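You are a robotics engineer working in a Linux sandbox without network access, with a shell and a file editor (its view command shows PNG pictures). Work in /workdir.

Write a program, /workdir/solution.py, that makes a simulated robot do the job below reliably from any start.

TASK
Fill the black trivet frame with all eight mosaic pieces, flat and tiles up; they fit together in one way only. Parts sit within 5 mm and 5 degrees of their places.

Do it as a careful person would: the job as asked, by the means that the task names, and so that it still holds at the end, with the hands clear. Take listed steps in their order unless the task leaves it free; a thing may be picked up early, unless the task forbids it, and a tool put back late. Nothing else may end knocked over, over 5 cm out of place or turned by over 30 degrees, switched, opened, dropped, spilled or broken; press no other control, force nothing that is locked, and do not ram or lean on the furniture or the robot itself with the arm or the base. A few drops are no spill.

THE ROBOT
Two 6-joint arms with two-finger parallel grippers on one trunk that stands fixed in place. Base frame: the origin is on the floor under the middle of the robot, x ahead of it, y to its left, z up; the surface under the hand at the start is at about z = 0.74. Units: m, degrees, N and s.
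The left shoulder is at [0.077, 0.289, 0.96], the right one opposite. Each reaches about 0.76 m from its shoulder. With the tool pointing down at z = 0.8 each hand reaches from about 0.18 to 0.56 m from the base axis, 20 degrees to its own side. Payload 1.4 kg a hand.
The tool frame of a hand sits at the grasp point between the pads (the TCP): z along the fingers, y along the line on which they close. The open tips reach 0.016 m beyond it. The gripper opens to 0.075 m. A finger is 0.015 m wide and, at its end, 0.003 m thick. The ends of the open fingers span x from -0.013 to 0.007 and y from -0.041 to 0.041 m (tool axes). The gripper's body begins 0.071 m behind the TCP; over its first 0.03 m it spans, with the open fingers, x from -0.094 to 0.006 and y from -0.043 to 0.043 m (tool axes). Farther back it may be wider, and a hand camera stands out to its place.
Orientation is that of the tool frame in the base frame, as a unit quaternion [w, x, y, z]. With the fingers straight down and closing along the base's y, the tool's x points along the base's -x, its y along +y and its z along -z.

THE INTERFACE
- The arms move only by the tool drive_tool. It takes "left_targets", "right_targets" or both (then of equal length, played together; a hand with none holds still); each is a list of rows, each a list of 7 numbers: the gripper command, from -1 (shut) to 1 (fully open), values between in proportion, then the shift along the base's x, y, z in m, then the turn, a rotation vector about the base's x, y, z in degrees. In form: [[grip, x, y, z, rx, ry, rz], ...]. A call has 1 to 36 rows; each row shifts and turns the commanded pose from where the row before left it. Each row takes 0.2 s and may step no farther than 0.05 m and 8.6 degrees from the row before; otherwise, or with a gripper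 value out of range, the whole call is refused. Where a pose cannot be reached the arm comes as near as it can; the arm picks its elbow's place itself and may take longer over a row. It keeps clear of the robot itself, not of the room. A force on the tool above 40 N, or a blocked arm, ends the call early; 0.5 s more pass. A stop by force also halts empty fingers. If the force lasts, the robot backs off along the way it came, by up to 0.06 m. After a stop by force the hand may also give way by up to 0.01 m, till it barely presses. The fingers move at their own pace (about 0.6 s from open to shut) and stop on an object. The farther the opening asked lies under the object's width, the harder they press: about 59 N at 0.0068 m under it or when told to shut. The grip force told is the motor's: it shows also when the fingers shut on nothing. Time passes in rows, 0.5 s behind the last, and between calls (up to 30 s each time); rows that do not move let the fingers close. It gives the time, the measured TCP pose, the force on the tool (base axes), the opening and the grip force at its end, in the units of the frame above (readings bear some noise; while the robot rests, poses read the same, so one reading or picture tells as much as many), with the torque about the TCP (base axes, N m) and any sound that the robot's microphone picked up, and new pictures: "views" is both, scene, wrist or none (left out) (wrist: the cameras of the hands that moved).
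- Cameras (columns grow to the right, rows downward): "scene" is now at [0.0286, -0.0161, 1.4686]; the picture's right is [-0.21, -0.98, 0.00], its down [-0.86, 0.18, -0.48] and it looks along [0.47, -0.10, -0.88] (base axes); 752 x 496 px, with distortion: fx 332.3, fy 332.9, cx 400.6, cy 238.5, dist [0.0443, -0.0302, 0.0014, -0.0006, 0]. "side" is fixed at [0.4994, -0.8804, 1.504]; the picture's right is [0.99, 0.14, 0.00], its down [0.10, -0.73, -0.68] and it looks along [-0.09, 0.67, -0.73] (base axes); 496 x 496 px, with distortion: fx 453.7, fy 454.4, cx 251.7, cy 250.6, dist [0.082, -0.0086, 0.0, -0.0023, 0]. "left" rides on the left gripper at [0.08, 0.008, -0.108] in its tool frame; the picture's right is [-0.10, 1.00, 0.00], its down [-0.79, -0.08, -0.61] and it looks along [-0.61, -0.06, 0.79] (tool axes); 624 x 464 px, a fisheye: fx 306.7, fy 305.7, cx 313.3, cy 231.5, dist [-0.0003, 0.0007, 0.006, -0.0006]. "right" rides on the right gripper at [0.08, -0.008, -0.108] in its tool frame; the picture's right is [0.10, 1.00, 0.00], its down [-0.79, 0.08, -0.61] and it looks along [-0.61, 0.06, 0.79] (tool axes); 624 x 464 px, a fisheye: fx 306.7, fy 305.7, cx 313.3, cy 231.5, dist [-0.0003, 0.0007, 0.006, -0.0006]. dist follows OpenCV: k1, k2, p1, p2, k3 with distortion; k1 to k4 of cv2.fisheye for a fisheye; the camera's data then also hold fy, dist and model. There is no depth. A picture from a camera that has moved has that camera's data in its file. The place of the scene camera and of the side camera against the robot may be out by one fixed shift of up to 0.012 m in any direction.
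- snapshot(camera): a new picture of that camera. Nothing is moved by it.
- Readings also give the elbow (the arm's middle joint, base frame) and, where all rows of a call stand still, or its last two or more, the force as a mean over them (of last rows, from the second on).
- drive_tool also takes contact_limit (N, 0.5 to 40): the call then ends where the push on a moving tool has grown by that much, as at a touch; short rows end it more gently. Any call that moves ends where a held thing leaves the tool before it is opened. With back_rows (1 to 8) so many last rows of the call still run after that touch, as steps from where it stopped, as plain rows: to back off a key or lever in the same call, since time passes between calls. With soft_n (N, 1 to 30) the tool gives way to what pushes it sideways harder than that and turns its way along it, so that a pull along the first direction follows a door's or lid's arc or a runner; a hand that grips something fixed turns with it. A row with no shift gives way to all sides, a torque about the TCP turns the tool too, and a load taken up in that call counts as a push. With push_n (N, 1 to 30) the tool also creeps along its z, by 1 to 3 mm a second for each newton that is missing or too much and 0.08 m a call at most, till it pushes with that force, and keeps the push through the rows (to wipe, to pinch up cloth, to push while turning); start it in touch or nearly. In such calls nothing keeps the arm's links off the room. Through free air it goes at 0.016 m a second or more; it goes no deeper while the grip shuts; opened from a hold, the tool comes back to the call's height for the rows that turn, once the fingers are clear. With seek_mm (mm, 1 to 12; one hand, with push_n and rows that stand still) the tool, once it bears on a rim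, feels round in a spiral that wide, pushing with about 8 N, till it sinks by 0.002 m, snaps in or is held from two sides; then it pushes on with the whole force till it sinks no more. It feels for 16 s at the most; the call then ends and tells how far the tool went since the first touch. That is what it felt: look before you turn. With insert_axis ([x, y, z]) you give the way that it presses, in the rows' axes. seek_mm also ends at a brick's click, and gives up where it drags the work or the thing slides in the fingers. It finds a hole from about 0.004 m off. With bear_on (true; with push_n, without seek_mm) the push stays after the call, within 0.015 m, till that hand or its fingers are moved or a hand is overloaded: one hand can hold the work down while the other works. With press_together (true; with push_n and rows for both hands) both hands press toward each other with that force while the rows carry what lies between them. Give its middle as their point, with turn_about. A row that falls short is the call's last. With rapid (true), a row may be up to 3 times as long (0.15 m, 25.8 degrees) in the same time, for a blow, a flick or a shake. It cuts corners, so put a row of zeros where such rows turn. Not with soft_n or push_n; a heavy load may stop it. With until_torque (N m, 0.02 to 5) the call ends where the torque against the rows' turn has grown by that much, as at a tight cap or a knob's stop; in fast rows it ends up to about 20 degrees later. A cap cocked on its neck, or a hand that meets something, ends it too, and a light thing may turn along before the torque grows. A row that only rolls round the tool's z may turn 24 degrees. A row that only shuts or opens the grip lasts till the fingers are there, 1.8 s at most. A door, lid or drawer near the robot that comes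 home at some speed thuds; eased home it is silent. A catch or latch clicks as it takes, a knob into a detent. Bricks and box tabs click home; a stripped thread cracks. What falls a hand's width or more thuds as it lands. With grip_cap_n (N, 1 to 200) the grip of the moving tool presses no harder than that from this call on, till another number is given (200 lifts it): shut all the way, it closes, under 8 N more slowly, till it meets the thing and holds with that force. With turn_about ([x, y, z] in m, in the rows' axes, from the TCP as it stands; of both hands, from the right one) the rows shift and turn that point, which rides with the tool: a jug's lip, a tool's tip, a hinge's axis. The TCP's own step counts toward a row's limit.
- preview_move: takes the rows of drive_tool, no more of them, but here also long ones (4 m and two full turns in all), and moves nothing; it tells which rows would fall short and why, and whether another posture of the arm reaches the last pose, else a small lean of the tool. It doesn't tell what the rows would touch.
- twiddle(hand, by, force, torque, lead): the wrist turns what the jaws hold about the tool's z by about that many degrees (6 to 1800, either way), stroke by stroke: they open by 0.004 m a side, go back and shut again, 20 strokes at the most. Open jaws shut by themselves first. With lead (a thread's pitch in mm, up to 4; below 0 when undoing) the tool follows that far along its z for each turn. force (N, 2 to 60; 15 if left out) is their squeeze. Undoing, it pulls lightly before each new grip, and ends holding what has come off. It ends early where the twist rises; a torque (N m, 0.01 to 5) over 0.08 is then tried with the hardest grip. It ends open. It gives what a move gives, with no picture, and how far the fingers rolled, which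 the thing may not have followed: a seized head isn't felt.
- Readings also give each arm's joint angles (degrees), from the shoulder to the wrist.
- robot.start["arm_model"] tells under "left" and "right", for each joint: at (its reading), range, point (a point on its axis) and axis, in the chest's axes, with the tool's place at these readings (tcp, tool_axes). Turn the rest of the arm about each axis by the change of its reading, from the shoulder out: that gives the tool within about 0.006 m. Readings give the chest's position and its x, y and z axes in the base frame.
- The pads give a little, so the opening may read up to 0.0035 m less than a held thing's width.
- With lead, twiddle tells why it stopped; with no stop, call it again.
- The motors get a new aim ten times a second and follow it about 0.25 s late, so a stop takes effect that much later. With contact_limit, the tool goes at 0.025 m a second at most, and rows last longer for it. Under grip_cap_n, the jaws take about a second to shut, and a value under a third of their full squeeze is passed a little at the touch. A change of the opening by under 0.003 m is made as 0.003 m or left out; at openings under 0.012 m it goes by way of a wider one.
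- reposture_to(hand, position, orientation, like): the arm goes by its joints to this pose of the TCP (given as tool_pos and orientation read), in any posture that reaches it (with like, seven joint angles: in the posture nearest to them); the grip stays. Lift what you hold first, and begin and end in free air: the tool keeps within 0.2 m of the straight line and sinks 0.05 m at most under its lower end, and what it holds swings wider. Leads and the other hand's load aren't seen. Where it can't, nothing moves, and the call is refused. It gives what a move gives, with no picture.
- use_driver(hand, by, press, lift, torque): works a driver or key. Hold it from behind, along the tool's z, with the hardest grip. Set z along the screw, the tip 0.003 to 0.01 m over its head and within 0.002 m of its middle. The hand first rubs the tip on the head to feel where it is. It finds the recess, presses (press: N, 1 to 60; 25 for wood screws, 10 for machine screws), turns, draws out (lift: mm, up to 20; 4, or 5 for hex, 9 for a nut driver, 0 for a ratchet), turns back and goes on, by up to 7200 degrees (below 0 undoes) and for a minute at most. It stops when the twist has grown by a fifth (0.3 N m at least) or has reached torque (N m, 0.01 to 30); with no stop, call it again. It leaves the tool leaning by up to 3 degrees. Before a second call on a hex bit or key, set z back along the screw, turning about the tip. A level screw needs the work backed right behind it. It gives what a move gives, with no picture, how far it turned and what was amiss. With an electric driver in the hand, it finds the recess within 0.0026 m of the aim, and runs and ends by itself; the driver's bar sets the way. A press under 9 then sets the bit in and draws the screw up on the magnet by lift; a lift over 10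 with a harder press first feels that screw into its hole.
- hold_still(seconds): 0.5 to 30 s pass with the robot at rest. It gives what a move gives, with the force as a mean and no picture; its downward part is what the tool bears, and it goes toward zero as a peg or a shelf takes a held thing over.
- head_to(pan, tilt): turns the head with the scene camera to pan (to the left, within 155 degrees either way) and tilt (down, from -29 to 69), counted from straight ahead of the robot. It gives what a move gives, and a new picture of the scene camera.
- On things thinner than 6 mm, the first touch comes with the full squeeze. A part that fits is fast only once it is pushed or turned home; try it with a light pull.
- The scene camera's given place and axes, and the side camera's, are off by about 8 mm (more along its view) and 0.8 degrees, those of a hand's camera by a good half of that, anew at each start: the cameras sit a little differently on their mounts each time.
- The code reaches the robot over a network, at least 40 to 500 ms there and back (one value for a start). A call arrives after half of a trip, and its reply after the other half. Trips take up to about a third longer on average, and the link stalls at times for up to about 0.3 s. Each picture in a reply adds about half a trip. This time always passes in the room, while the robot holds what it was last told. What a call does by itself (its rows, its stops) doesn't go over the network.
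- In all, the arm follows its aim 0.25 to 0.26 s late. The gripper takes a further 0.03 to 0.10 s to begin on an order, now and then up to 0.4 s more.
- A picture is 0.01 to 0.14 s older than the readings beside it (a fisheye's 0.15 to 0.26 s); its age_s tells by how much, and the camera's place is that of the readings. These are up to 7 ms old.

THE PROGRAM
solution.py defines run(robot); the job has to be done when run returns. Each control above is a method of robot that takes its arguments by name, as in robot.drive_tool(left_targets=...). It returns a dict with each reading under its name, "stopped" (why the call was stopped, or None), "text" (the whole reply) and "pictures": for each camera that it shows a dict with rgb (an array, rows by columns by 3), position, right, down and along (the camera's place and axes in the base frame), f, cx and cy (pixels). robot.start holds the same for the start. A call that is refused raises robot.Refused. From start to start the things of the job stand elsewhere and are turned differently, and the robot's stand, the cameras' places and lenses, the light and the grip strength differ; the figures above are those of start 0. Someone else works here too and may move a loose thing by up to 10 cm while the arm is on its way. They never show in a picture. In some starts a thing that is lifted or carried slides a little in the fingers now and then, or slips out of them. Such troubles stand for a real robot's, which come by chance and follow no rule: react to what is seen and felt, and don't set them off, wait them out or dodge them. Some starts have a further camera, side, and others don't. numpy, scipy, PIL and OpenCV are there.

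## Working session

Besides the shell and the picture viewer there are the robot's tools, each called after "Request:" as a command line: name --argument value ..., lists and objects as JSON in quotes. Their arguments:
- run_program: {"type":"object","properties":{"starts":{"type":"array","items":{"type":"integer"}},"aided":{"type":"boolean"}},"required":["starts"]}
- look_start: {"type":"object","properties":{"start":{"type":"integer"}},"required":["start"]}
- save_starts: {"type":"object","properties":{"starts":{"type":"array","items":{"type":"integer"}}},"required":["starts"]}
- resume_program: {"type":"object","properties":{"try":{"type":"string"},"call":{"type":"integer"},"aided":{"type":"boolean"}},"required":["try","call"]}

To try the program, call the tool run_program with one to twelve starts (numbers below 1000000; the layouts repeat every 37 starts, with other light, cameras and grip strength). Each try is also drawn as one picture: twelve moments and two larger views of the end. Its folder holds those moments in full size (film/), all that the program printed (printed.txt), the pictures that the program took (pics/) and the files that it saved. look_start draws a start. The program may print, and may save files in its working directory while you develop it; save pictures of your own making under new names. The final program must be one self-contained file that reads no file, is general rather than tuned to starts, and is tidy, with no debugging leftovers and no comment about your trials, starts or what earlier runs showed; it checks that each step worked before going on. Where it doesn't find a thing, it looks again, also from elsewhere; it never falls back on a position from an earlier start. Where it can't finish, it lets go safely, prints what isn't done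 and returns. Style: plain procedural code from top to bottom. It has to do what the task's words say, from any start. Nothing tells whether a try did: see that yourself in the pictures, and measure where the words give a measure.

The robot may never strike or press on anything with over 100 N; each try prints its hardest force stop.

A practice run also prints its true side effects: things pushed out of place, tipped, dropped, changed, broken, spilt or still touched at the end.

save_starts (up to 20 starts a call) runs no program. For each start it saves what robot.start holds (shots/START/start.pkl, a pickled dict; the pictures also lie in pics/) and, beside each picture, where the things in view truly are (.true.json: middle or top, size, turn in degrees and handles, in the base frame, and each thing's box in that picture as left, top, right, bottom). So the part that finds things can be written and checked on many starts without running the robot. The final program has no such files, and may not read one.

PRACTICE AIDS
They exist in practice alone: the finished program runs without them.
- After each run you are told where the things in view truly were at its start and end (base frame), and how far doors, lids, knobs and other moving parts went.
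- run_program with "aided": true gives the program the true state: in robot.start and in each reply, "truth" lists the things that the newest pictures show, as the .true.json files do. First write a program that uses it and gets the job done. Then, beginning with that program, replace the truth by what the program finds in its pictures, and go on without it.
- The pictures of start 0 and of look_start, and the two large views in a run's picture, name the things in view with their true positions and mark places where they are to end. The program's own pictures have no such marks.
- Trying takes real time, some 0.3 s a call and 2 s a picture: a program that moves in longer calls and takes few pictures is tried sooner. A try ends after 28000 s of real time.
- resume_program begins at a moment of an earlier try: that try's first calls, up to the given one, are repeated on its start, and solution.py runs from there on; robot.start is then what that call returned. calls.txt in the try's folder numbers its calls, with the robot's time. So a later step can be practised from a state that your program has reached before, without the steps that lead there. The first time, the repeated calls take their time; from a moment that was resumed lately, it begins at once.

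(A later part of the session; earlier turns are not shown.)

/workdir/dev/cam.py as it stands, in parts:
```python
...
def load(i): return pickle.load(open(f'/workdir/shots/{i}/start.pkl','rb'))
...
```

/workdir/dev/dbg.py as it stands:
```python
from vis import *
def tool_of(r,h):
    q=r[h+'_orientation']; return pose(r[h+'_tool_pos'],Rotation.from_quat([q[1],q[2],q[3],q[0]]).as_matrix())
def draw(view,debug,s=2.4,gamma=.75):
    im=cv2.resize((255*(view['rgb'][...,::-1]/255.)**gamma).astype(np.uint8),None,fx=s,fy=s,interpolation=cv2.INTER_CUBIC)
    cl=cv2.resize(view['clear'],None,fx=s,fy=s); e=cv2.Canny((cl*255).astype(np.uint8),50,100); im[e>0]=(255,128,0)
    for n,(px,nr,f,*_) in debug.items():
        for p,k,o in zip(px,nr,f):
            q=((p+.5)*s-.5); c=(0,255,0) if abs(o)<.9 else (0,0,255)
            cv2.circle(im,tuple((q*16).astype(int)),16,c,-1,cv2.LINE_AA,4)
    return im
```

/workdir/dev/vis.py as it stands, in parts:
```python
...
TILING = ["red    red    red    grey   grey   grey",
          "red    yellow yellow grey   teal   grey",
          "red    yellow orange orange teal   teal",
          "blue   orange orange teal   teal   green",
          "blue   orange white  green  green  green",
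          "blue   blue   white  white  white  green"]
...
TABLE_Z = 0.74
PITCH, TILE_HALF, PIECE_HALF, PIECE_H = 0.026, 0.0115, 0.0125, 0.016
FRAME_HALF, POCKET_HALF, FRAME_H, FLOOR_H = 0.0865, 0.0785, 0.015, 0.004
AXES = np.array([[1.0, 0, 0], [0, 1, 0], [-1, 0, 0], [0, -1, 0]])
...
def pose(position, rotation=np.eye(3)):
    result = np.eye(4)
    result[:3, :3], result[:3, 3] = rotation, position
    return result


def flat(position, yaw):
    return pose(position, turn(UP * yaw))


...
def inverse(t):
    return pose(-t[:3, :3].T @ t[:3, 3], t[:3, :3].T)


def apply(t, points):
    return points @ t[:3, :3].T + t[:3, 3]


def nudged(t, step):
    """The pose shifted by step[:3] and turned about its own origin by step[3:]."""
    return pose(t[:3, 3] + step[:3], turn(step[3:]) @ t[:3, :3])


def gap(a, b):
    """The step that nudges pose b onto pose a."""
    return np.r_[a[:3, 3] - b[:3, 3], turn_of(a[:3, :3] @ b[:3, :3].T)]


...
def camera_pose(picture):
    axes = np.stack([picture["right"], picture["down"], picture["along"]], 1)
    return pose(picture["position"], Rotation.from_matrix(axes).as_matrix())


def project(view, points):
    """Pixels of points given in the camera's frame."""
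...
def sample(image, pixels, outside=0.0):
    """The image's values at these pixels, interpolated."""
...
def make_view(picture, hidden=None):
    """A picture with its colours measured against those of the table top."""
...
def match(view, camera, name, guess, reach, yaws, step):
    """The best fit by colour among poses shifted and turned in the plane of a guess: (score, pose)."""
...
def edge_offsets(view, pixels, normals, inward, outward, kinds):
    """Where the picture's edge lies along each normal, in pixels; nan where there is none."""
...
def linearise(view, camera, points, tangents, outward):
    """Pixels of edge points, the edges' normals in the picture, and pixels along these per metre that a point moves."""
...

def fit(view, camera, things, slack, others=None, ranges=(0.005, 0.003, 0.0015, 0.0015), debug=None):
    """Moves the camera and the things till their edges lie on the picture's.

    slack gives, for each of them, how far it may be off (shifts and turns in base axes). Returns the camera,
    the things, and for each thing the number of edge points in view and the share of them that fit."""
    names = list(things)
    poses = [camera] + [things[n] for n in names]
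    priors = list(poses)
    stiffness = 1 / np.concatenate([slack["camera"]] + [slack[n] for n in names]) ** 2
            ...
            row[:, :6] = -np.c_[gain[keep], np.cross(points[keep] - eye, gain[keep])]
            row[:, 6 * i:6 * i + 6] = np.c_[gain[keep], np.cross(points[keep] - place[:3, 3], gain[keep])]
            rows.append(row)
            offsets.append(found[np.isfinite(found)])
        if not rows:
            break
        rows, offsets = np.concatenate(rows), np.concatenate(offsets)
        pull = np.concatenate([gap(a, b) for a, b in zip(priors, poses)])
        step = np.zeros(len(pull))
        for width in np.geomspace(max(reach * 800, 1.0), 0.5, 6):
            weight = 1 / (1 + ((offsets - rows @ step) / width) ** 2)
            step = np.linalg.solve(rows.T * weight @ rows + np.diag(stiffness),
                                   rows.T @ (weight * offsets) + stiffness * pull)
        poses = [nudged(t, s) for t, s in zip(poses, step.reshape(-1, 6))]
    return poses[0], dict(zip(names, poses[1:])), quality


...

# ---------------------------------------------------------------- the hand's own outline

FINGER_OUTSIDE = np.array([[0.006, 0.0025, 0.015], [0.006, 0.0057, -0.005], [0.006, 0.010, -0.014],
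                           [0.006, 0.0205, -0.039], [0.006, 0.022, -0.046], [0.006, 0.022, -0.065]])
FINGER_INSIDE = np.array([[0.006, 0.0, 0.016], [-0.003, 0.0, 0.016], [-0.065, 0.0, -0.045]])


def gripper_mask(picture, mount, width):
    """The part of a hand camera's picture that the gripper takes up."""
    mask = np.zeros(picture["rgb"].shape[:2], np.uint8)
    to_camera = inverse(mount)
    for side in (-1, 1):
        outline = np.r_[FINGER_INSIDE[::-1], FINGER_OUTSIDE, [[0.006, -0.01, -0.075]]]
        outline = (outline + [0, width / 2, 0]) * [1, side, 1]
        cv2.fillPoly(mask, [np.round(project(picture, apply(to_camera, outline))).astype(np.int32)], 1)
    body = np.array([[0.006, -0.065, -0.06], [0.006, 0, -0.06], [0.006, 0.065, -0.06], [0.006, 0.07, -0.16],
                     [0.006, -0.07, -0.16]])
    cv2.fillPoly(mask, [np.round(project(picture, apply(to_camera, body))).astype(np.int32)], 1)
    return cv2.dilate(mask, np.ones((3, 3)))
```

View /workdir/dev/z.png

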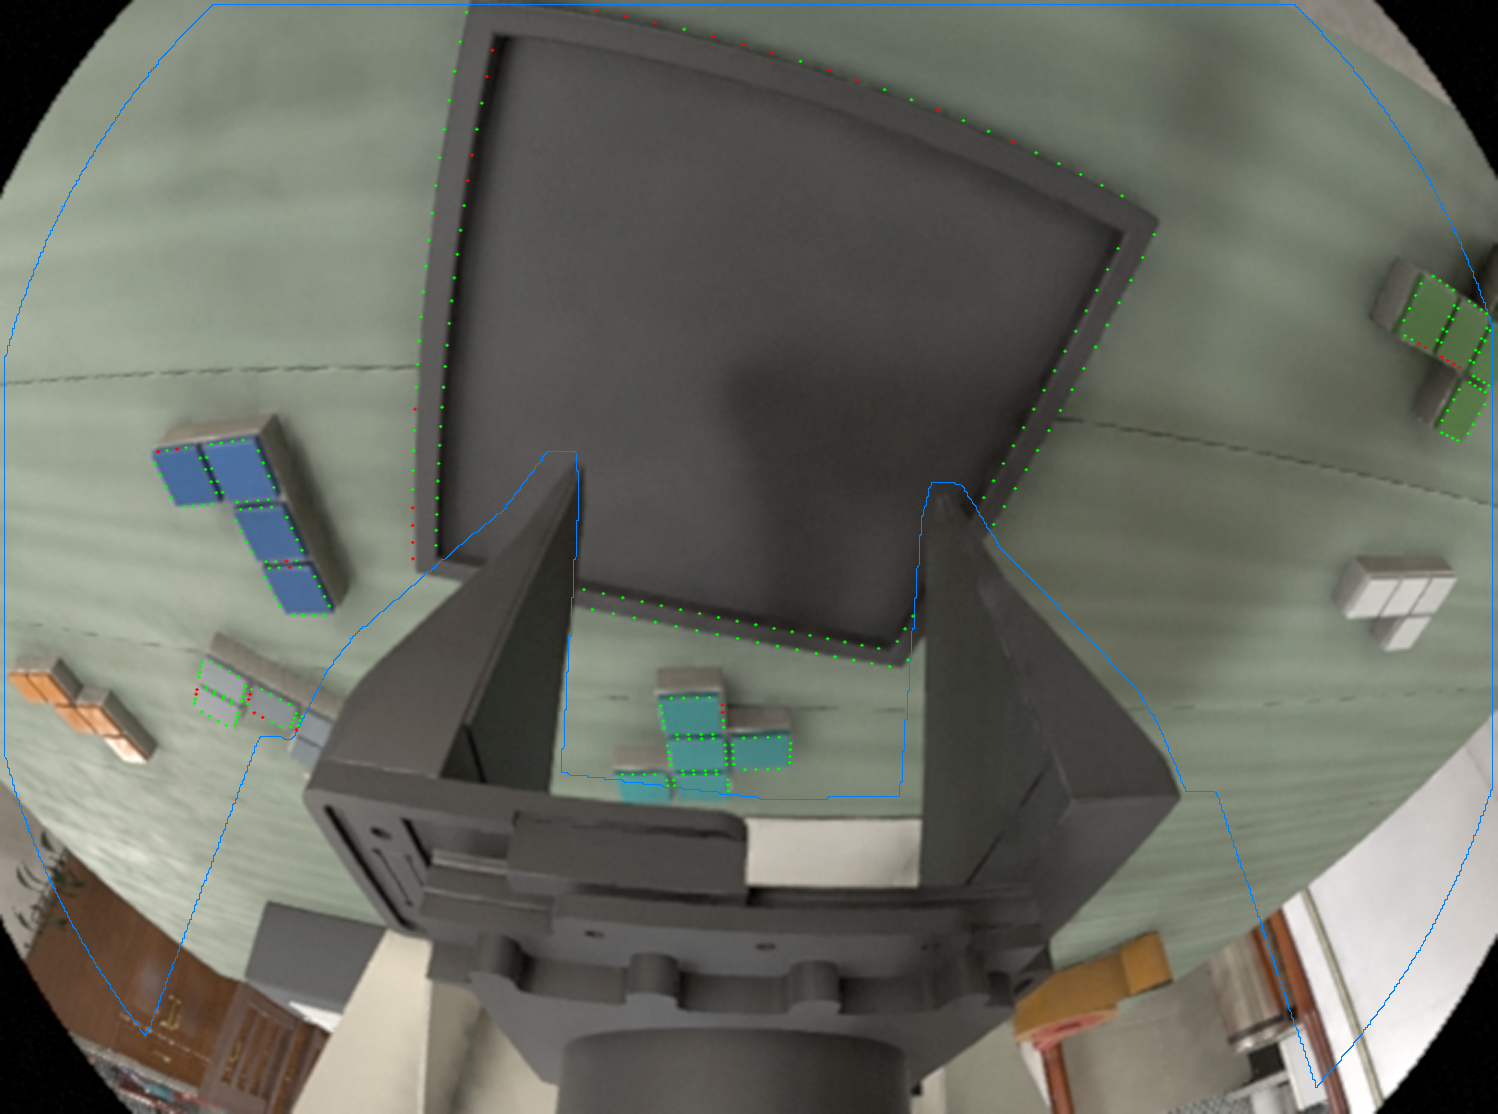

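```bash
cd /workdir/dev; cat > t3.py <<'E'
import vis
from dbg import *
import pickle,time
np.set_printoptions(precision=2,suppress=True,linewidth=200)
names=['frame','yellow','white','blue','teal','grey','green','orange','red']
L=pickle.load(open('../runs/004_start0/log.pkl','rb'));L2=pickle.load(open('../runs/005_start0/log.pkl','rb'))
things={n:flat([*t['centre'][:2],.74],np.radians(t['yaw'])) for n,t in zip(names,L[0][1]['truth'])}
FLAT=np.array([.02,.02,1e-5,1e-4,1e-4,.2])
V=[]
CS=np.array([1e-5,1e-5,.02,.1,.1,1e-5])
for r in [L[k][1] for k in(1,2,3,10,30,31,32,34)]+[L2[k][1] for k in(1,10,11,12,13,14,15,21)]:
    p=r['pictures']['right'];C0=camera_pose(p);T=tool_of(r,'right');mount=inverse(T)@C0
    v=make_view(p,gripper_mask(p,mount,r['right_width']));C=nudged(T,np.array([-.005,0,.007,.025,-.043,0]))@mount
    near=[n for n in names if np.linalg.norm(things[n][:2,3]-T[:2,3])<.25]
    th={n:match(v,C,n,things[n],.02,np.radians(np.arange(-8,9,2)),.002) for n in near}
    th={n:t[1] for n,t in th.items() if t[0]>.4}
    C,th,q=fit(v,C,th,{'camera':CS,**{n:FLAT for n in th}},ranges=(.008,.006,.004,.003,.002,.002,.0015))
    V.append([v,C,th])
def cost(show=False):
    c=0;res={0:[],1:[],2:[],3:[]}
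    for e in V:
        v,C,th=e;d={}
        C,th,q=fit(v,C,th,{'camera':CS,**{n:FLAT for n in th}},ranges=(.002,.002,.002),debug=d)
        for n,(px,nr,f,idx,sc,kinds) in d.items():
            c+=np.log1p((np.nan_to_num(f,nan=3)/.5)**2).sum()-0.45*len(f)
            for k in range(3): res[k]+=list((f/sc*1000)[kinds==k])
        if show: print({n:'%d %.2f'%a for n,a in q.items()})
    return c,[ (np.nanmedian(res[k]).round(3),np.nanmedian(np.abs(res[k])).round(3)) for k in range(3)]
print(cost(True))
for nm,vals in [('TILE_HALF',[.011,.01125,.0115,.01175]),('FRAME_HALF',[.086,.0863,.0866,.087]),('POCKET_HALF',[.0782,.0785,.079,.0795,.08]),('FRAME_H',[.013,.014,.015,.016]),('PIECE_H',[.015,.016,.017]),('PITCH',[])]:
    best=None
    for x in vals:
        setattr(vis,nm,x);c=cost();print(nm,x,round(c[0]),np.ravel(c[1]))
        if best is None or c[0]<best[0]: best=(c[0],x)
    if best: setattr(vis,nm,best[1])
for key,vals in [('f',[-3,-1.5,0,1.5,3]),('cx',[-3,0,3]),('cy',[-3,0,3])]:
    for x in vals:
        for e in V:
            e[0][key]+=x
            if key=='f': e[0]['fy']+=x
        c=cost();print(key,x,round(c[0]))
        for e in V:
            e[0][key]-=x
            if key=='f': e[0]['fy']-=x
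E
python3 t3.py
```

```text
{'frame': '144 1.00', 'blue': '64 0.98', 'teal': '80 0.90'}
{'frame': '132 0.98', 'blue': '64 0.97', 'teal': '80 0.95'}
{'frame': '135 0.84', 'blue': '64 0.83', 'teal': '63 0.97'}
{'frame': '131 0.90', 'blue': '64 0.88', 'teal': '39 0.92'}
{'frame': '104 1.00', 'blue': '54 0.76', 'teal': '80 0.97'}
{'frame': '106 0.87', 'blue': '43 0.84', 'teal': '72 0.93'}
{'frame': '141 0.82', 'blue': '64 1.00'}
{'frame': '128 0.75', 'blue': '64 1.00'}
{'frame': '123 0.75', 'white': '64 1.00', 'teal': '4 1.00', 'green': '80 0.97'}
{'frame': '80 0.80', 'yellow': '48 1.00', 'blue': '64 0.77', 'teal': '80 0.94', 'grey': '80 1.00', 'orange': '14 1.00'}
{'frame': '68 0.87', 'yellow': '48 1.00', 'blue': '64 0.72', 'teal': '80 0.94', 'grey': '80 0.97'}
{'frame': '60 0.93', 'yellow': '48 1.00', 'blue': '64 0.73', 'teal': '80 0.94', 'grey': '77 0.95'}
{'frame': '107 0.93', 'blue': '64 0.84', 'grey': '15 1.00'}
{'frame': '24 1.00', 'blue': '64 0.83', 'grey': '60 0.87'}
{'frame': '61 1.00', 'yellow': '48 1.00', 'blue': '64 0.86', 'teal': '80 0.94', 'grey': '80 0.86'}
{'frame': '111 1.00', 'blue': '64 0.88'}
(np.float64(97.41777933457696), [(np.float64(-0.163), np.float64(0.294)), (np.float64(-0.014), np.float64(0.152)), (np.float64(-0.069), np.float64(0.157))])
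TILE_HALF 0.011 50 [ 0.13  0.25 -0.03  0.14 -0.06  0.16]
TILE_HALF 0.01125 -67 [-0.02  0.23 -0.02  0.15 -0.06  0.16]
TILE_HALF 0.0115 97 [-0.16  0.29 -0.01  0.15 -0.07  0.16]
TILE_HALF 0.01175 512 [-0.32  0.41 -0.01  0.16 -0.07  0.17]
FRAME_HALF 0.086 -26 [-0.03  0.24  0.07  0.19  0.08  0.2 ]
FRAME_HALF 0.0863 -80 [-0.02  0.24  0.01  0.15 -0.01  0.17]
FRAME_HALF 0.0866 -53 [-0.01  0.23 -0.04  0.15 -0.09  0.16]
FRAME_HALF 0.087 131 [-0.    0.22 -0.12  0.22 -0.22  0.25]
POCKET_HALF 0.0782 -10 [-0.02  0.24 -0.04  0.15 -0.09  0.16]
POCKET_HALF 0.0785 -80 [-0.02  0.24  0.01  0.15 -0.01  0.17]
POCKET_HALF 0.079 4 [-0.01  0.23  0.09  0.2   0.17  0.23]
POCKET_HALF 0.0795 346 [-0.01  0.22  0.19  0.24  0.34  0.36]
POCKET_HALF 0.08 801 [0.   0.22 0.26 0.32 0.51 0.51]
FRAME_H 0.013 108 [-0.02  0.26  0.02  0.15 -0.02  0.18]
FRAME_H 0.014 -29 [-0.03  0.24  0.02  0.15 -0.02  0.17]
FRAME_H 0.015 -80 [-0.02  0.24  0.01  0.15 -0.01  0.17]
FRAME_H 0.016 -139 [-0.    0.22  0.01  0.15  0.01  0.18]
PIECE_H 0.015 -146 [0.01 0.22 0.   0.14 0.01 0.17]
PIECE_H 0.016 -139 [-0.    0.22  0.01  0.15  0.01  0.18]
PIECE_H 0.017 -82 [-0.02  0.23  0.01  0.15  0.    0.17]
f -3 915
f -1.5 -68
f 0 -146
f 1.5 -130
f 3 17
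cx -3 1570
cx 0 -146
cx 3 1736
cy -3 2413
cy 0 -146
cy 3 2167
```

```bash
cd /workdir
cd dev; sed -i 's/PITCH, TILE_HALF, PIECE_HALF, PIECE_H = 0.026, 0.0115,/PITCH, TILE_HALF, PIECE_HALF, PIECE_H = 0.026, 0.01125,/; s/FRAME_HALF, POCKET_HALF, FRAME_H, FLOOR_H = 0.0865/FRAME_HALF, POCKET_HALF, FRAME_H, FLOOR_H = 0.0864/' vis.py
cat > he.py <<'E'
from dbg import *
from cam import load
np.set_printoptions(precision=2,suppress=True,linewidth=200)
def nominal(h):
    s=1 if h=='left' else -1
    al=np.array([-.6092,-.0597*s,.7908]);ri=np.array([-.0975*s,.9952,0]);R=np.stack([ri,np.cross(al,ri),al],1)
    return pose([.08,.008*s,-.1083],Rotation.from_matrix(R).as_matrix())
def outline(out,ins,tip):
    P=[];T=[];N=[]
    for side in(-1,1):
        m=np.array([1,side,1]);o=np.array([0,.0375,0])
        for poly,n in((out,[0,1,0]),(ins,[0,-1,0])):
            for a,b in zip(poly[:-1],poly[1:]):
                for t in(.2,.5,.8): P.append((a+t*(b-a)+o)*m);T.append((b-a)*m);N.append(np.array(n)*m)
        for k in range(3): P.append((tip+o)*m);T.append([0,1,0]);N.append([0,0,1])
    return np.array(P),np.array(T,float),np.array(N,float)
zs=np.array([.013,.006,-.001,-.008,-.016,-.026,-.036,-.042,-.048,-.06])
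out=np.c_[np.full(len(zs),.006),np.interp(-zs,-FINGER_OUTSIDE[:,2],FINGER_OUTSIDE[:,1]),zs]
ins=np.array([[-.005,0,.013],[-.02,0,-.002],[-.035,0,-.017],[-.05,0,-.032]])
tip=np.array([.006,.0012,.015])
V=[]
for i in range(40):
    s=load(i)
    for h in('left','right'): V.append([make_view(s['pictures'][h]),nominal(h),None])
def coarse(v,M,P,T,N):
    l=np.arange(-.012,.0121,.0012);S=np.stack(np.meshgrid(l,l,l),-1).reshape(-1,1,3)
    px,nr,g=linearise(v,M,P,T,N)
    px=project(v,apply(inverse(M),P-S))
    d=np.linalg.norm(sample(v['smooth'],px+2*nr)-sample(v['smooth'],px-2*nr),axis=-1)
    return nudged(M,np.r_[S[np.minimum(d,50).mean(1).argmax(),0],0,0,0])
for it in range(6):
    P,T,N=outline(out,ins,tip);R=[];G=[]
    for e in V:
        v,M0,M=e
        if it in(0,3): M=coarse(v,M0,P,T,N)
        for span in(4,3,2.5):
            px,nr,g=linearise(v,M,P,T,N);sp=np.full(len(P),span)
            f=edge_offsets(v,px,nr,sp,sp,np.ones(len(P),int));k=np.isfinite(f)
            J=-np.c_[g,np.cross(P-M[:3,3],g)][k];st=np.zeros(6);K=1/np.array([.005]*3+[.006]*3)**2*.3
            for w in(2,1,.7,.5):
                W=1/(1+((f[k]-J@st)/w)**2);st=np.linalg.solve(J.T*W@J+np.diag(K),J.T@(W*f[k])+K*gap(M0,M))
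            M=nudged(M,st)
        e[2]=M;R.append(f/(g*N).sum(1));e.append(np.mean(np.abs(f)<.8))
        A=M0@inverse(M);G.append(np.r_[apply(A,np.array([.006,0,.016]))-[.006,0,.016],gap(M,M0)[3:]])
    G=np.array(G);R=np.nanmedian(R,0).reshape(2,-1).mean(0).reshape(-1,3)
    print(it,'mean',G.mean(0)*1000,'sd',G.std(0)*1000,'inl',np.percentile([e[-1] for e in V],[0,5,25,50]))
    for poly,r,sg in((out,R[:len(out)-1],1),(ins,R[len(out)-1:-1],-1)):
        a=np.r_[r[:,0],0]+np.r_[0,r[:,2]];a[1:-1]/=2
        if sg==1: poly[:,1]+=a
        else: poly[:,1]-=a
    tip[2]+=R[-1].mean()
    m=G.mean(0)[:3];m[1]=0
    if it<5:
        out+=m;ins+=m;tip+=m
        for e in V: e[2]=nudged(e[2],np.r_[m,0,0,0])
print(out*1000,ins*1000,tip*1000)
E
python3 he.py
```

```text
0 mean [ 2.48 -0.5  -8.71 -0.64 -7.29  0.24] sd [3.86 3.44 3.32 4.85 4.27 3.13] inl [0.32 0.41 0.56 0.64]Traceback (most recent call last):
  File "/workdir/dev/he.py", line 34, in <module>
    v,M0,M=e
    ^^^^^^
ValueError: too many values to unpack (expected 3)
```

```bash
cd /workdir/dev; sed -i 's/v,M0,M=e$/v,M0,M=e[:3]/' he.py; python3 he.py
```

```text
0 mean [ 2.48 -0.5  -8.71 -0.64 -7.29  0.24] sd [3.86 3.44 3.32 4.85 4.27 3.13] inl [0.32 0.41 0.56 0.64]
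1 mean [-0.25 -0.54  0.83 -0.86 -5.77  0.39] sd [3.91 3.46 3.37 4.55 4.46 3.51] inl [0.54 0.64 0.72 0.74]
2 mean [-0.01 -0.55  0.17 -1.68 -6.   -0.34] sd [3.92 3.44 3.35 5.58 4.21 3.23] inl [0.69 0.79 0.86 0.88]
3 mean [-0.06 -0.54  0.05 -2.05 -4.75 -0.9 ] sd [3.92 3.45 3.36 6.28 4.13 4.  ] inl [0.69 0.79 0.88 0.91]
4 mean [-0.06 -0.54  0.06 -2.   -3.73 -0.84] sd [3.92 3.45 3.36 6.42 4.19 4.1 ] inl [0.68 0.81 0.88 0.91]
5 mean [-0.04 -0.54  0.05 -2.02 -3.11 -0.89] sd [3.93 3.45 3.36 6.39 4.16 4.15] inl [0.68 0.81 0.88 0.91]
[[  8.12   2.94   5.4 ]
 [  8.12   4.22  -1.6 ]
 [  8.12   5.42  -8.6 ]
 [  8.12   6.98 -15.6 ]
 [  8.12  10.42 -23.6 ]
 [  8.12  14.62 -33.6 ]
 [  8.12  18.84 -43.6 ]
 [  8.12  21.35 -49.6 ]
 [  8.12  22.29 -55.6 ]
 [  8.12  22.09 -67.6 ]] [[ -2.88  -2.01   5.4 ]
 [-17.88  -1.36  -9.6 ]
 [-32.88  -0.   -24.6 ]
 [-47.88   1.13 -39.6 ]] [ 8.12  1.2  11.87]
```

```bash
cd /workdir/dev; cat >> he.py <<'E'
Y,Z=np.meshgrid(np.arange(-.075,.075,.0001),np.arange(.025,-.085,-.0001))
X=np.stack([np.full_like(Y,tip[0]),Y,Z],-1)
A=[];Gm=[]
for e in V:
    A.append(sample(e[0]['rgb'],project(e[0],apply(inverse(e[2]),X[::2,::2]))))
m=cv2.resize(np.median(A,0).astype(np.uint8),None,fx=2,fy=2)
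m=(255*(m/160.).clip(0,1)).astype(np.uint8)
P,T,N=outline(out,ins,tip);c=np.array([.08,0,-.108]);Q=c+(P-c)*((tip[0]-.08)/(P[:,0]-.08))[:,None]
for q in Q: cv2.circle(m,(int((q[1]+.075)*1e4),int((.025-q[2])*1e4)),2,(255,0,0),-1)
cv2.imwrite('z.png',m[...,::-1])
print(np.round(G[:16]*1000,1))
E
python3 he.py | tail -16
```

```text
[[-0.1  0.1  2.4 14.1 -5.3 -5.6]
 [-4.9  1.7  5.5 -0.4 -5.9 -3.1]
 [ 0.3  2.7  1.1 -2.9  1.2  1.6]
 [ 4.7 -0.4 -1.8 -9.7  6.7  3.4]
 [ 4.6 -6.   0.5  1.4 -6.2  2.7]
 [ 3.2 -2.4  0.7 -9.3 -1.2  2.2]
 [ 0.   1.   2.5  4.9 -2.3 -5.1]
 [-1.7 -4.1 -1.1 -5.8 -4.6 -1.7]
 [ 4.6 -2.8 -4.4  3.  -2.4  4.7]
 [ 0.1  2.4 -0.7 -7.4 -2.9 -0.3]
 [ 2.3  3.5  3.9  2.   4.  -3.6]
 [ 6.9  2.1 -1.5 -1.  -6.3 -2.7]
 [ 2.7  5.  -1.3  7.1 -7.7  0.2]
 [-5.   4.9 -0.9  1.   0.8  1.2]
 [-4.4  0.3  6.7  1.9 -2.5  7.2]
 [ 5.7 -5.   1.7 -1.9 -3.4  0.8]]
```

View /workdir/dev/z.png

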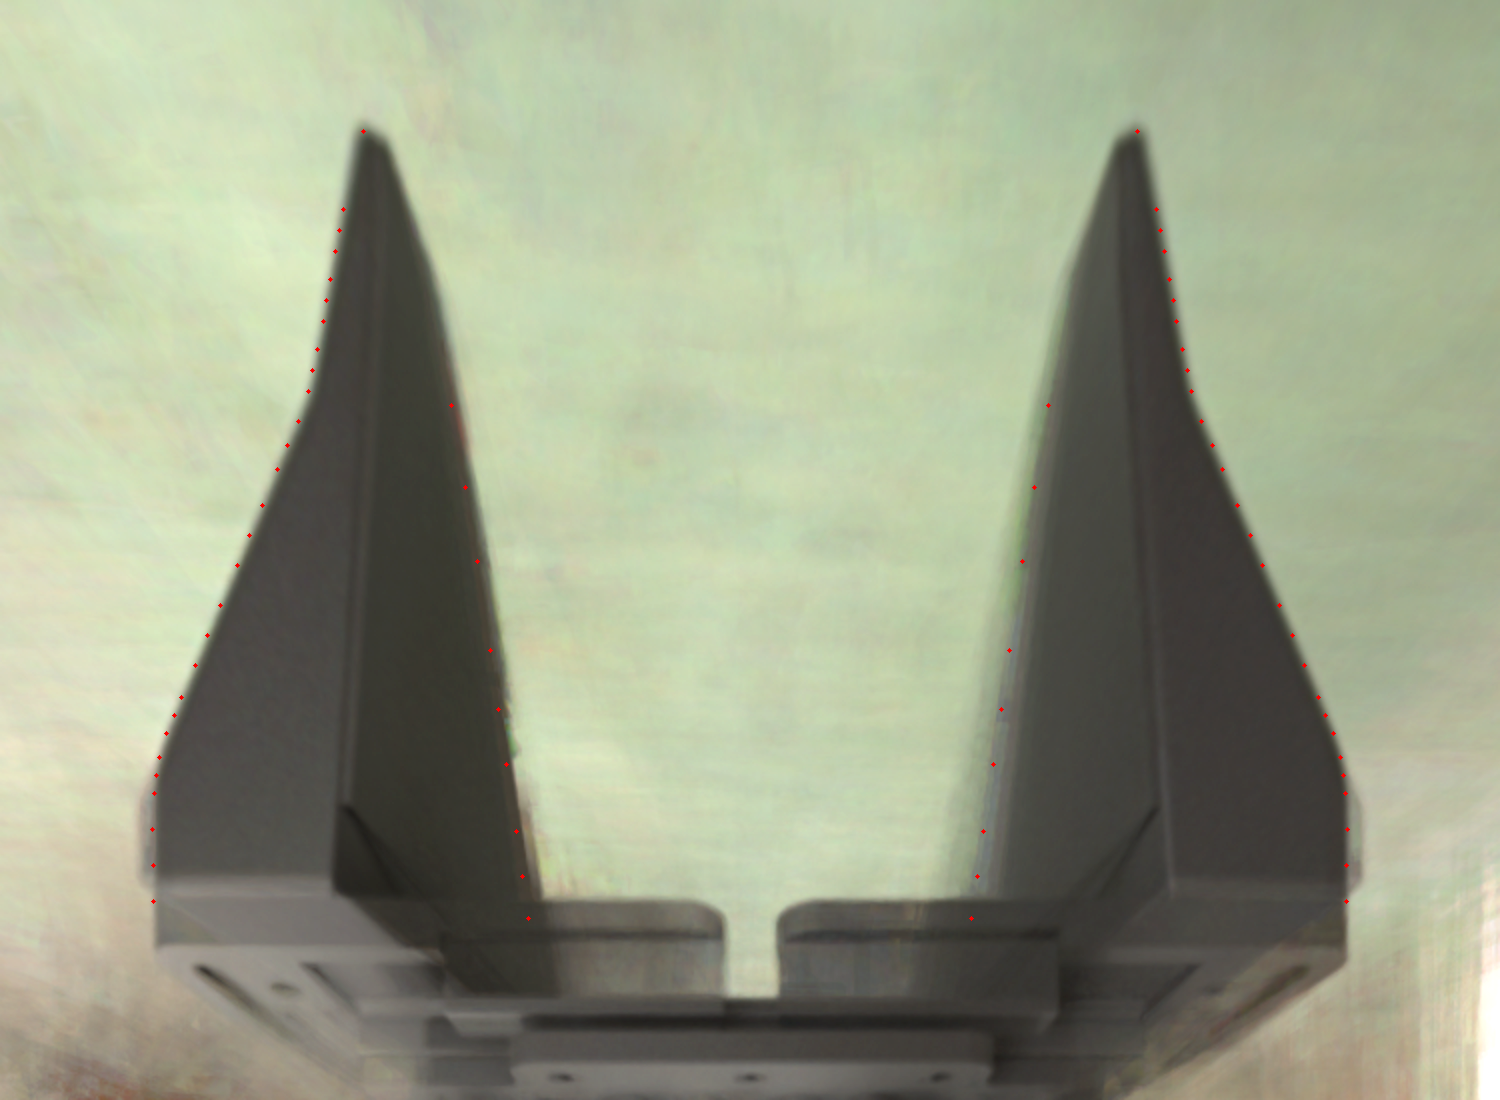

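```bash
cd /workdir/dev; python3 - <<'E'
import numpy as np
np.set_printoptions(precision=4,suppress=True)
out=np.array([[8.12,1.9,11.0],[8.12,2.94,5.4],[8.12,6.6,-14.6],[8.12,21.35,-49.6],[8.12,22.2,-54.6],[8.12,22.1,-66],[8.12,1.2,11.87]])/1000
c=np.array([.08,0,-.1083]);k=(.08-.0065)/(.08-.00812)
print(c+(out+[0,.0375,0]-c)*k-[0,.0375,0])
s=open('vis.py').read()
i=s.index('# ---------------------------------------------------------------- the hand\'s own outline')
s=s[:i]+'''# ---------------------------------------------------------------- the hand's own outline

FINGER_TIP = np.array([0.0065, 0.0021, 0.0146])
FINGER_OUTSIDE = np.array([[0.0065, 0.0028, 0.0137], [0.0065, 0.0076, -0.0125], [0.0065, 0.0227, -0.0483],
                           [0.0065, 0.0235, -0.065]])
FINGER_INSIDE = np.array([[-0.0075, 0.0, 0.0118], [-0.0224, 0.0003, -0.0051], [-0.0515, 0.0022, -0.0377]])
PALM = np.array([[0.0065, -0.065, -0.061], [0.0065, 0, -0.061], [0.0065, 0.065, -0.061], [0.0065, 0.07, -0.16],
                 [0.0065, -0.07, -0.16]])


def gripper_mask(picture, mount, width):
    """The part of a hand camera's picture that the gripper takes up."""
    mask = np.zeros(picture["rgb"].shape[:2], np.uint8)
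    finger = np.r_[[[-0.07, 0.002, -0.058]], FINGER_INSIDE[::-1], [[-0.003, 0, 0.015], FINGER_TIP], FINGER_OUTSIDE]
    for outline in [PALM] + [(finger + [0, width / 2, 0]) * [1, side, 1] for side in (-1, 1)]:
        cv2.fillPoly(mask, [np.round(project(picture, apply(inverse(mount), outline))).astype(np.int32)], 1)
    return mask


def fit_mount(picture, mount, width):
    """The hand camera's true pose in the tool frame, from the open fingers' outline, and the share of it that fits."""
    view = make_view(picture)
    parts = [(FINGER_TIP, [0, 1, 0], [0, 0, 1])] * 3
    for line, normal in ((FINGER_OUTSIDE, [0, 1, 0]), (FINGER_INSIDE, [0, -1, 0])):
        for a, b in zip(line[:-1], line[1:]):
            parts += [(a + t * (b - a), b - a, normal) for t in np.arange(0.1, 0.95, 0.004 / np.linalg.norm(b - a))]
    points, tangents, outward = np.array(parts, float).transpose(1, 0, 2)
    points, tangents, outward = (np.r_[v, v * [1, -1, 1]] for v in (points + [0, width / 2, 0], tangents, outward))
    line = np.arange(-0.0144, 0.0145, 0.0012)
    shifts = np.stack(np.meshgrid(line, line, line), -1).reshape(-1, 1, 3)
    normals = linearise(view, mount, points, tangents, outward)[1]
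    pixels = project(view, apply(inverse(mount), points - shifts))
    contrast = np.linalg.norm(sample(view["smooth"], pixels + 2 * normals)
                              - sample(view["smooth"], pixels - 2 * normals), axis=-1)
    found = nudged(mount, np.r_[shifts[np.minimum(contrast, 50).mean(1).argmax(), 0], 0, 0, 0])
    stiffness = 1 / np.array([0.01] * 3 + [0.006] * 3) ** 2
    for span in (4.0, 3.0, 2.5):
        pixels, normals, gain = linearise(view, found, points, tangents, outward)
        spans = np.full(len(points), span)
        offsets = edge_offsets(view, pixels, normals, spans, spans, np.ones(len(points), int))
        rows = -np.c_[gain, np.cross(points - found[:3, 3], gain)]
        keep = np.isfinite(offsets)
        found = nudged(found, robust_step(rows[keep], offsets[keep], stiffness, gap(mount, found), span / 2))
    return found, np.mean(np.abs(offsets) < 0.9)
'''
s=s.replace('''        step = np.zeros(len(pull))
        for width in np.geomspace(max(reach * 800, 1.0), 0.5, 6):
            weight = 1 / (1 + ((offsets - rows @ step) / width) ** 2)
            step = np.linalg.solve(rows.T * weight @ rows + np.diag(stiffness),
                                   rows.T @ (weight * offsets) + stiffness * pull)
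''','''        step = robust_step(rows, offsets, stiffness, pull, max(reach * 800, 1.0))
''').replace('''def fit(view,''','''def robust_step(rows, offsets, stiffness, pull, spread):
    """The step that best explains the offsets, heeding strays little and held by springs to the pull."""
    step = np.zeros(len(pull))
    for width in np.geomspace(spread, 0.5, 6):
        weight = 1 / (1 + ((offsets - rows @ step) / width) ** 2)
        step = np.linalg.solve(rows.T * weight @ rows + np.diag(stiffness),
                               rows.T @ (weight * offsets) + stiffness * pull)
    return step


def fit(view,''')
open('vis.py','w').write(s)
E
cat > t4.py <<'E'
from dbg import *
from cam import load
import pickle
np.set_printoptions(precision=1,suppress=True,linewidth=200)
G=[];Q=[]
for i in range(40):
    s=load(i)
    for h in('left','right'):
        p=s['pictures'][h];M0=inverse(tool_of(s,h))@camera_pose(p);M,q=fit_mount(p,M0,s[h+'_width'])
        G.append((apply(M0@inverse(M),FINGER_TIP)-FINGER_TIP)*1000);Q.append(q)
print(np.mean(G,0),np.std(G,0),np.abs(G).max(0),np.percentile(Q,[0,5,25,50])*100)
for f in('004','005'):
  L=pickle.load(open(f'../runs/{f}_start0/log.pkl','rb'))
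  for k,(t,r) in enumerate(L):
    if 'right' in r['pictures'] and 'clock' in r and (f=='005' or k<5 or k>28):
        p=r['pictures']['right'];M0=inverse(tool_of(r,'right'))@camera_pose(p);M,q=fit_mount(p,M0,r['right_width'])
        print(r['right_width'],(apply(M0@inverse(M),FINGER_TIP)-FINGER_TIP)*1000,round(q,2),end=' | ')
E
python3 t4.py
```

```text
[[ 0.0065  0.0028  0.0137]
 [ 0.0065  0.0039  0.008 ]
 [ 0.0065  0.0076 -0.0125]
 [ 0.0065  0.0227 -0.0483]
 [ 0.0065  0.0235 -0.0534]
 [ 0.0065  0.0234 -0.065 ]
 [ 0.0065  0.0021  0.0146]]
[-0.2 -0.4 -0.1] [4.3 3.6 3.6] [10.9  9.7 10.3] [73.  81.1 89.2 91.9]
0.0751 [-4.6  1.7  6.2] 0.92 | 0.0751 [-4.5  1.6  5.9] 0.88 | 0.0751 [-4.9  2.3  6.2] 0.89 | 0.0751 [-4.7  2.   5.9] 0.78 | 0.0262 [-3.6  1.8  4. ] 0.55 | 0.0 [-3.3  1.7  0.4] 0.34 | 0.0 [-6.2  4.3  1.6] 0.18 | 0.0 [-4.4  1.3  1.5] 0.42 | 0.0 [-3.6  1.6  1.3] 0.36 | 0.0 [-3.6  1.7  1.1] 0.35 | 0.0 [ 0.8  2.5 -1.8] 0.32 | 0.0751 [-4.6  1.7  6.2] 0.92 | 0.0265 [-3.2  1.5  3.1] 0.68 | 0.0751 [-4.9  1.4  6.5] 0.92 | 0.0262 [-3.9  2.6  4.2] 0.86 | 0.0262 [-3.9  1.1  4.2] 0.72 | 0.0751 [-4.8  1.4  5.9] 0.92 | 0.0751 [-4.8  1.4  6.1] 0.92 | 0.0751 [-4.8  1.3  6.2] 0.89 | 0.0751 [-4.7  2.5  6.7] 0.72 | 0.0751 [-5.8  1.   5.7] 0.93 | 0.0751 [-5.1  1.6  5.9] 0.92 | 0.0529 [-4.4  1.6  5.4] 0.92 | 0.0529 [-4.6  1.4  5.5] 0.8 | 0.0529 [-4.3  1.8  5.8] 0.91 | 0.0 [-3.   1.7  0.9] 0.34 | 0.0 [-3.5  1.9  1.4] 0.38 | 0.0 [-3.   1.4  0.7] 0.28 | 0.0 [-1.7  3.   1.1] 0.22 | 0.0456 [-4.1  2.2  4.8] 0.5 | 0.0456 [-4.5  1.9  5.2] 0.61 | 
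```

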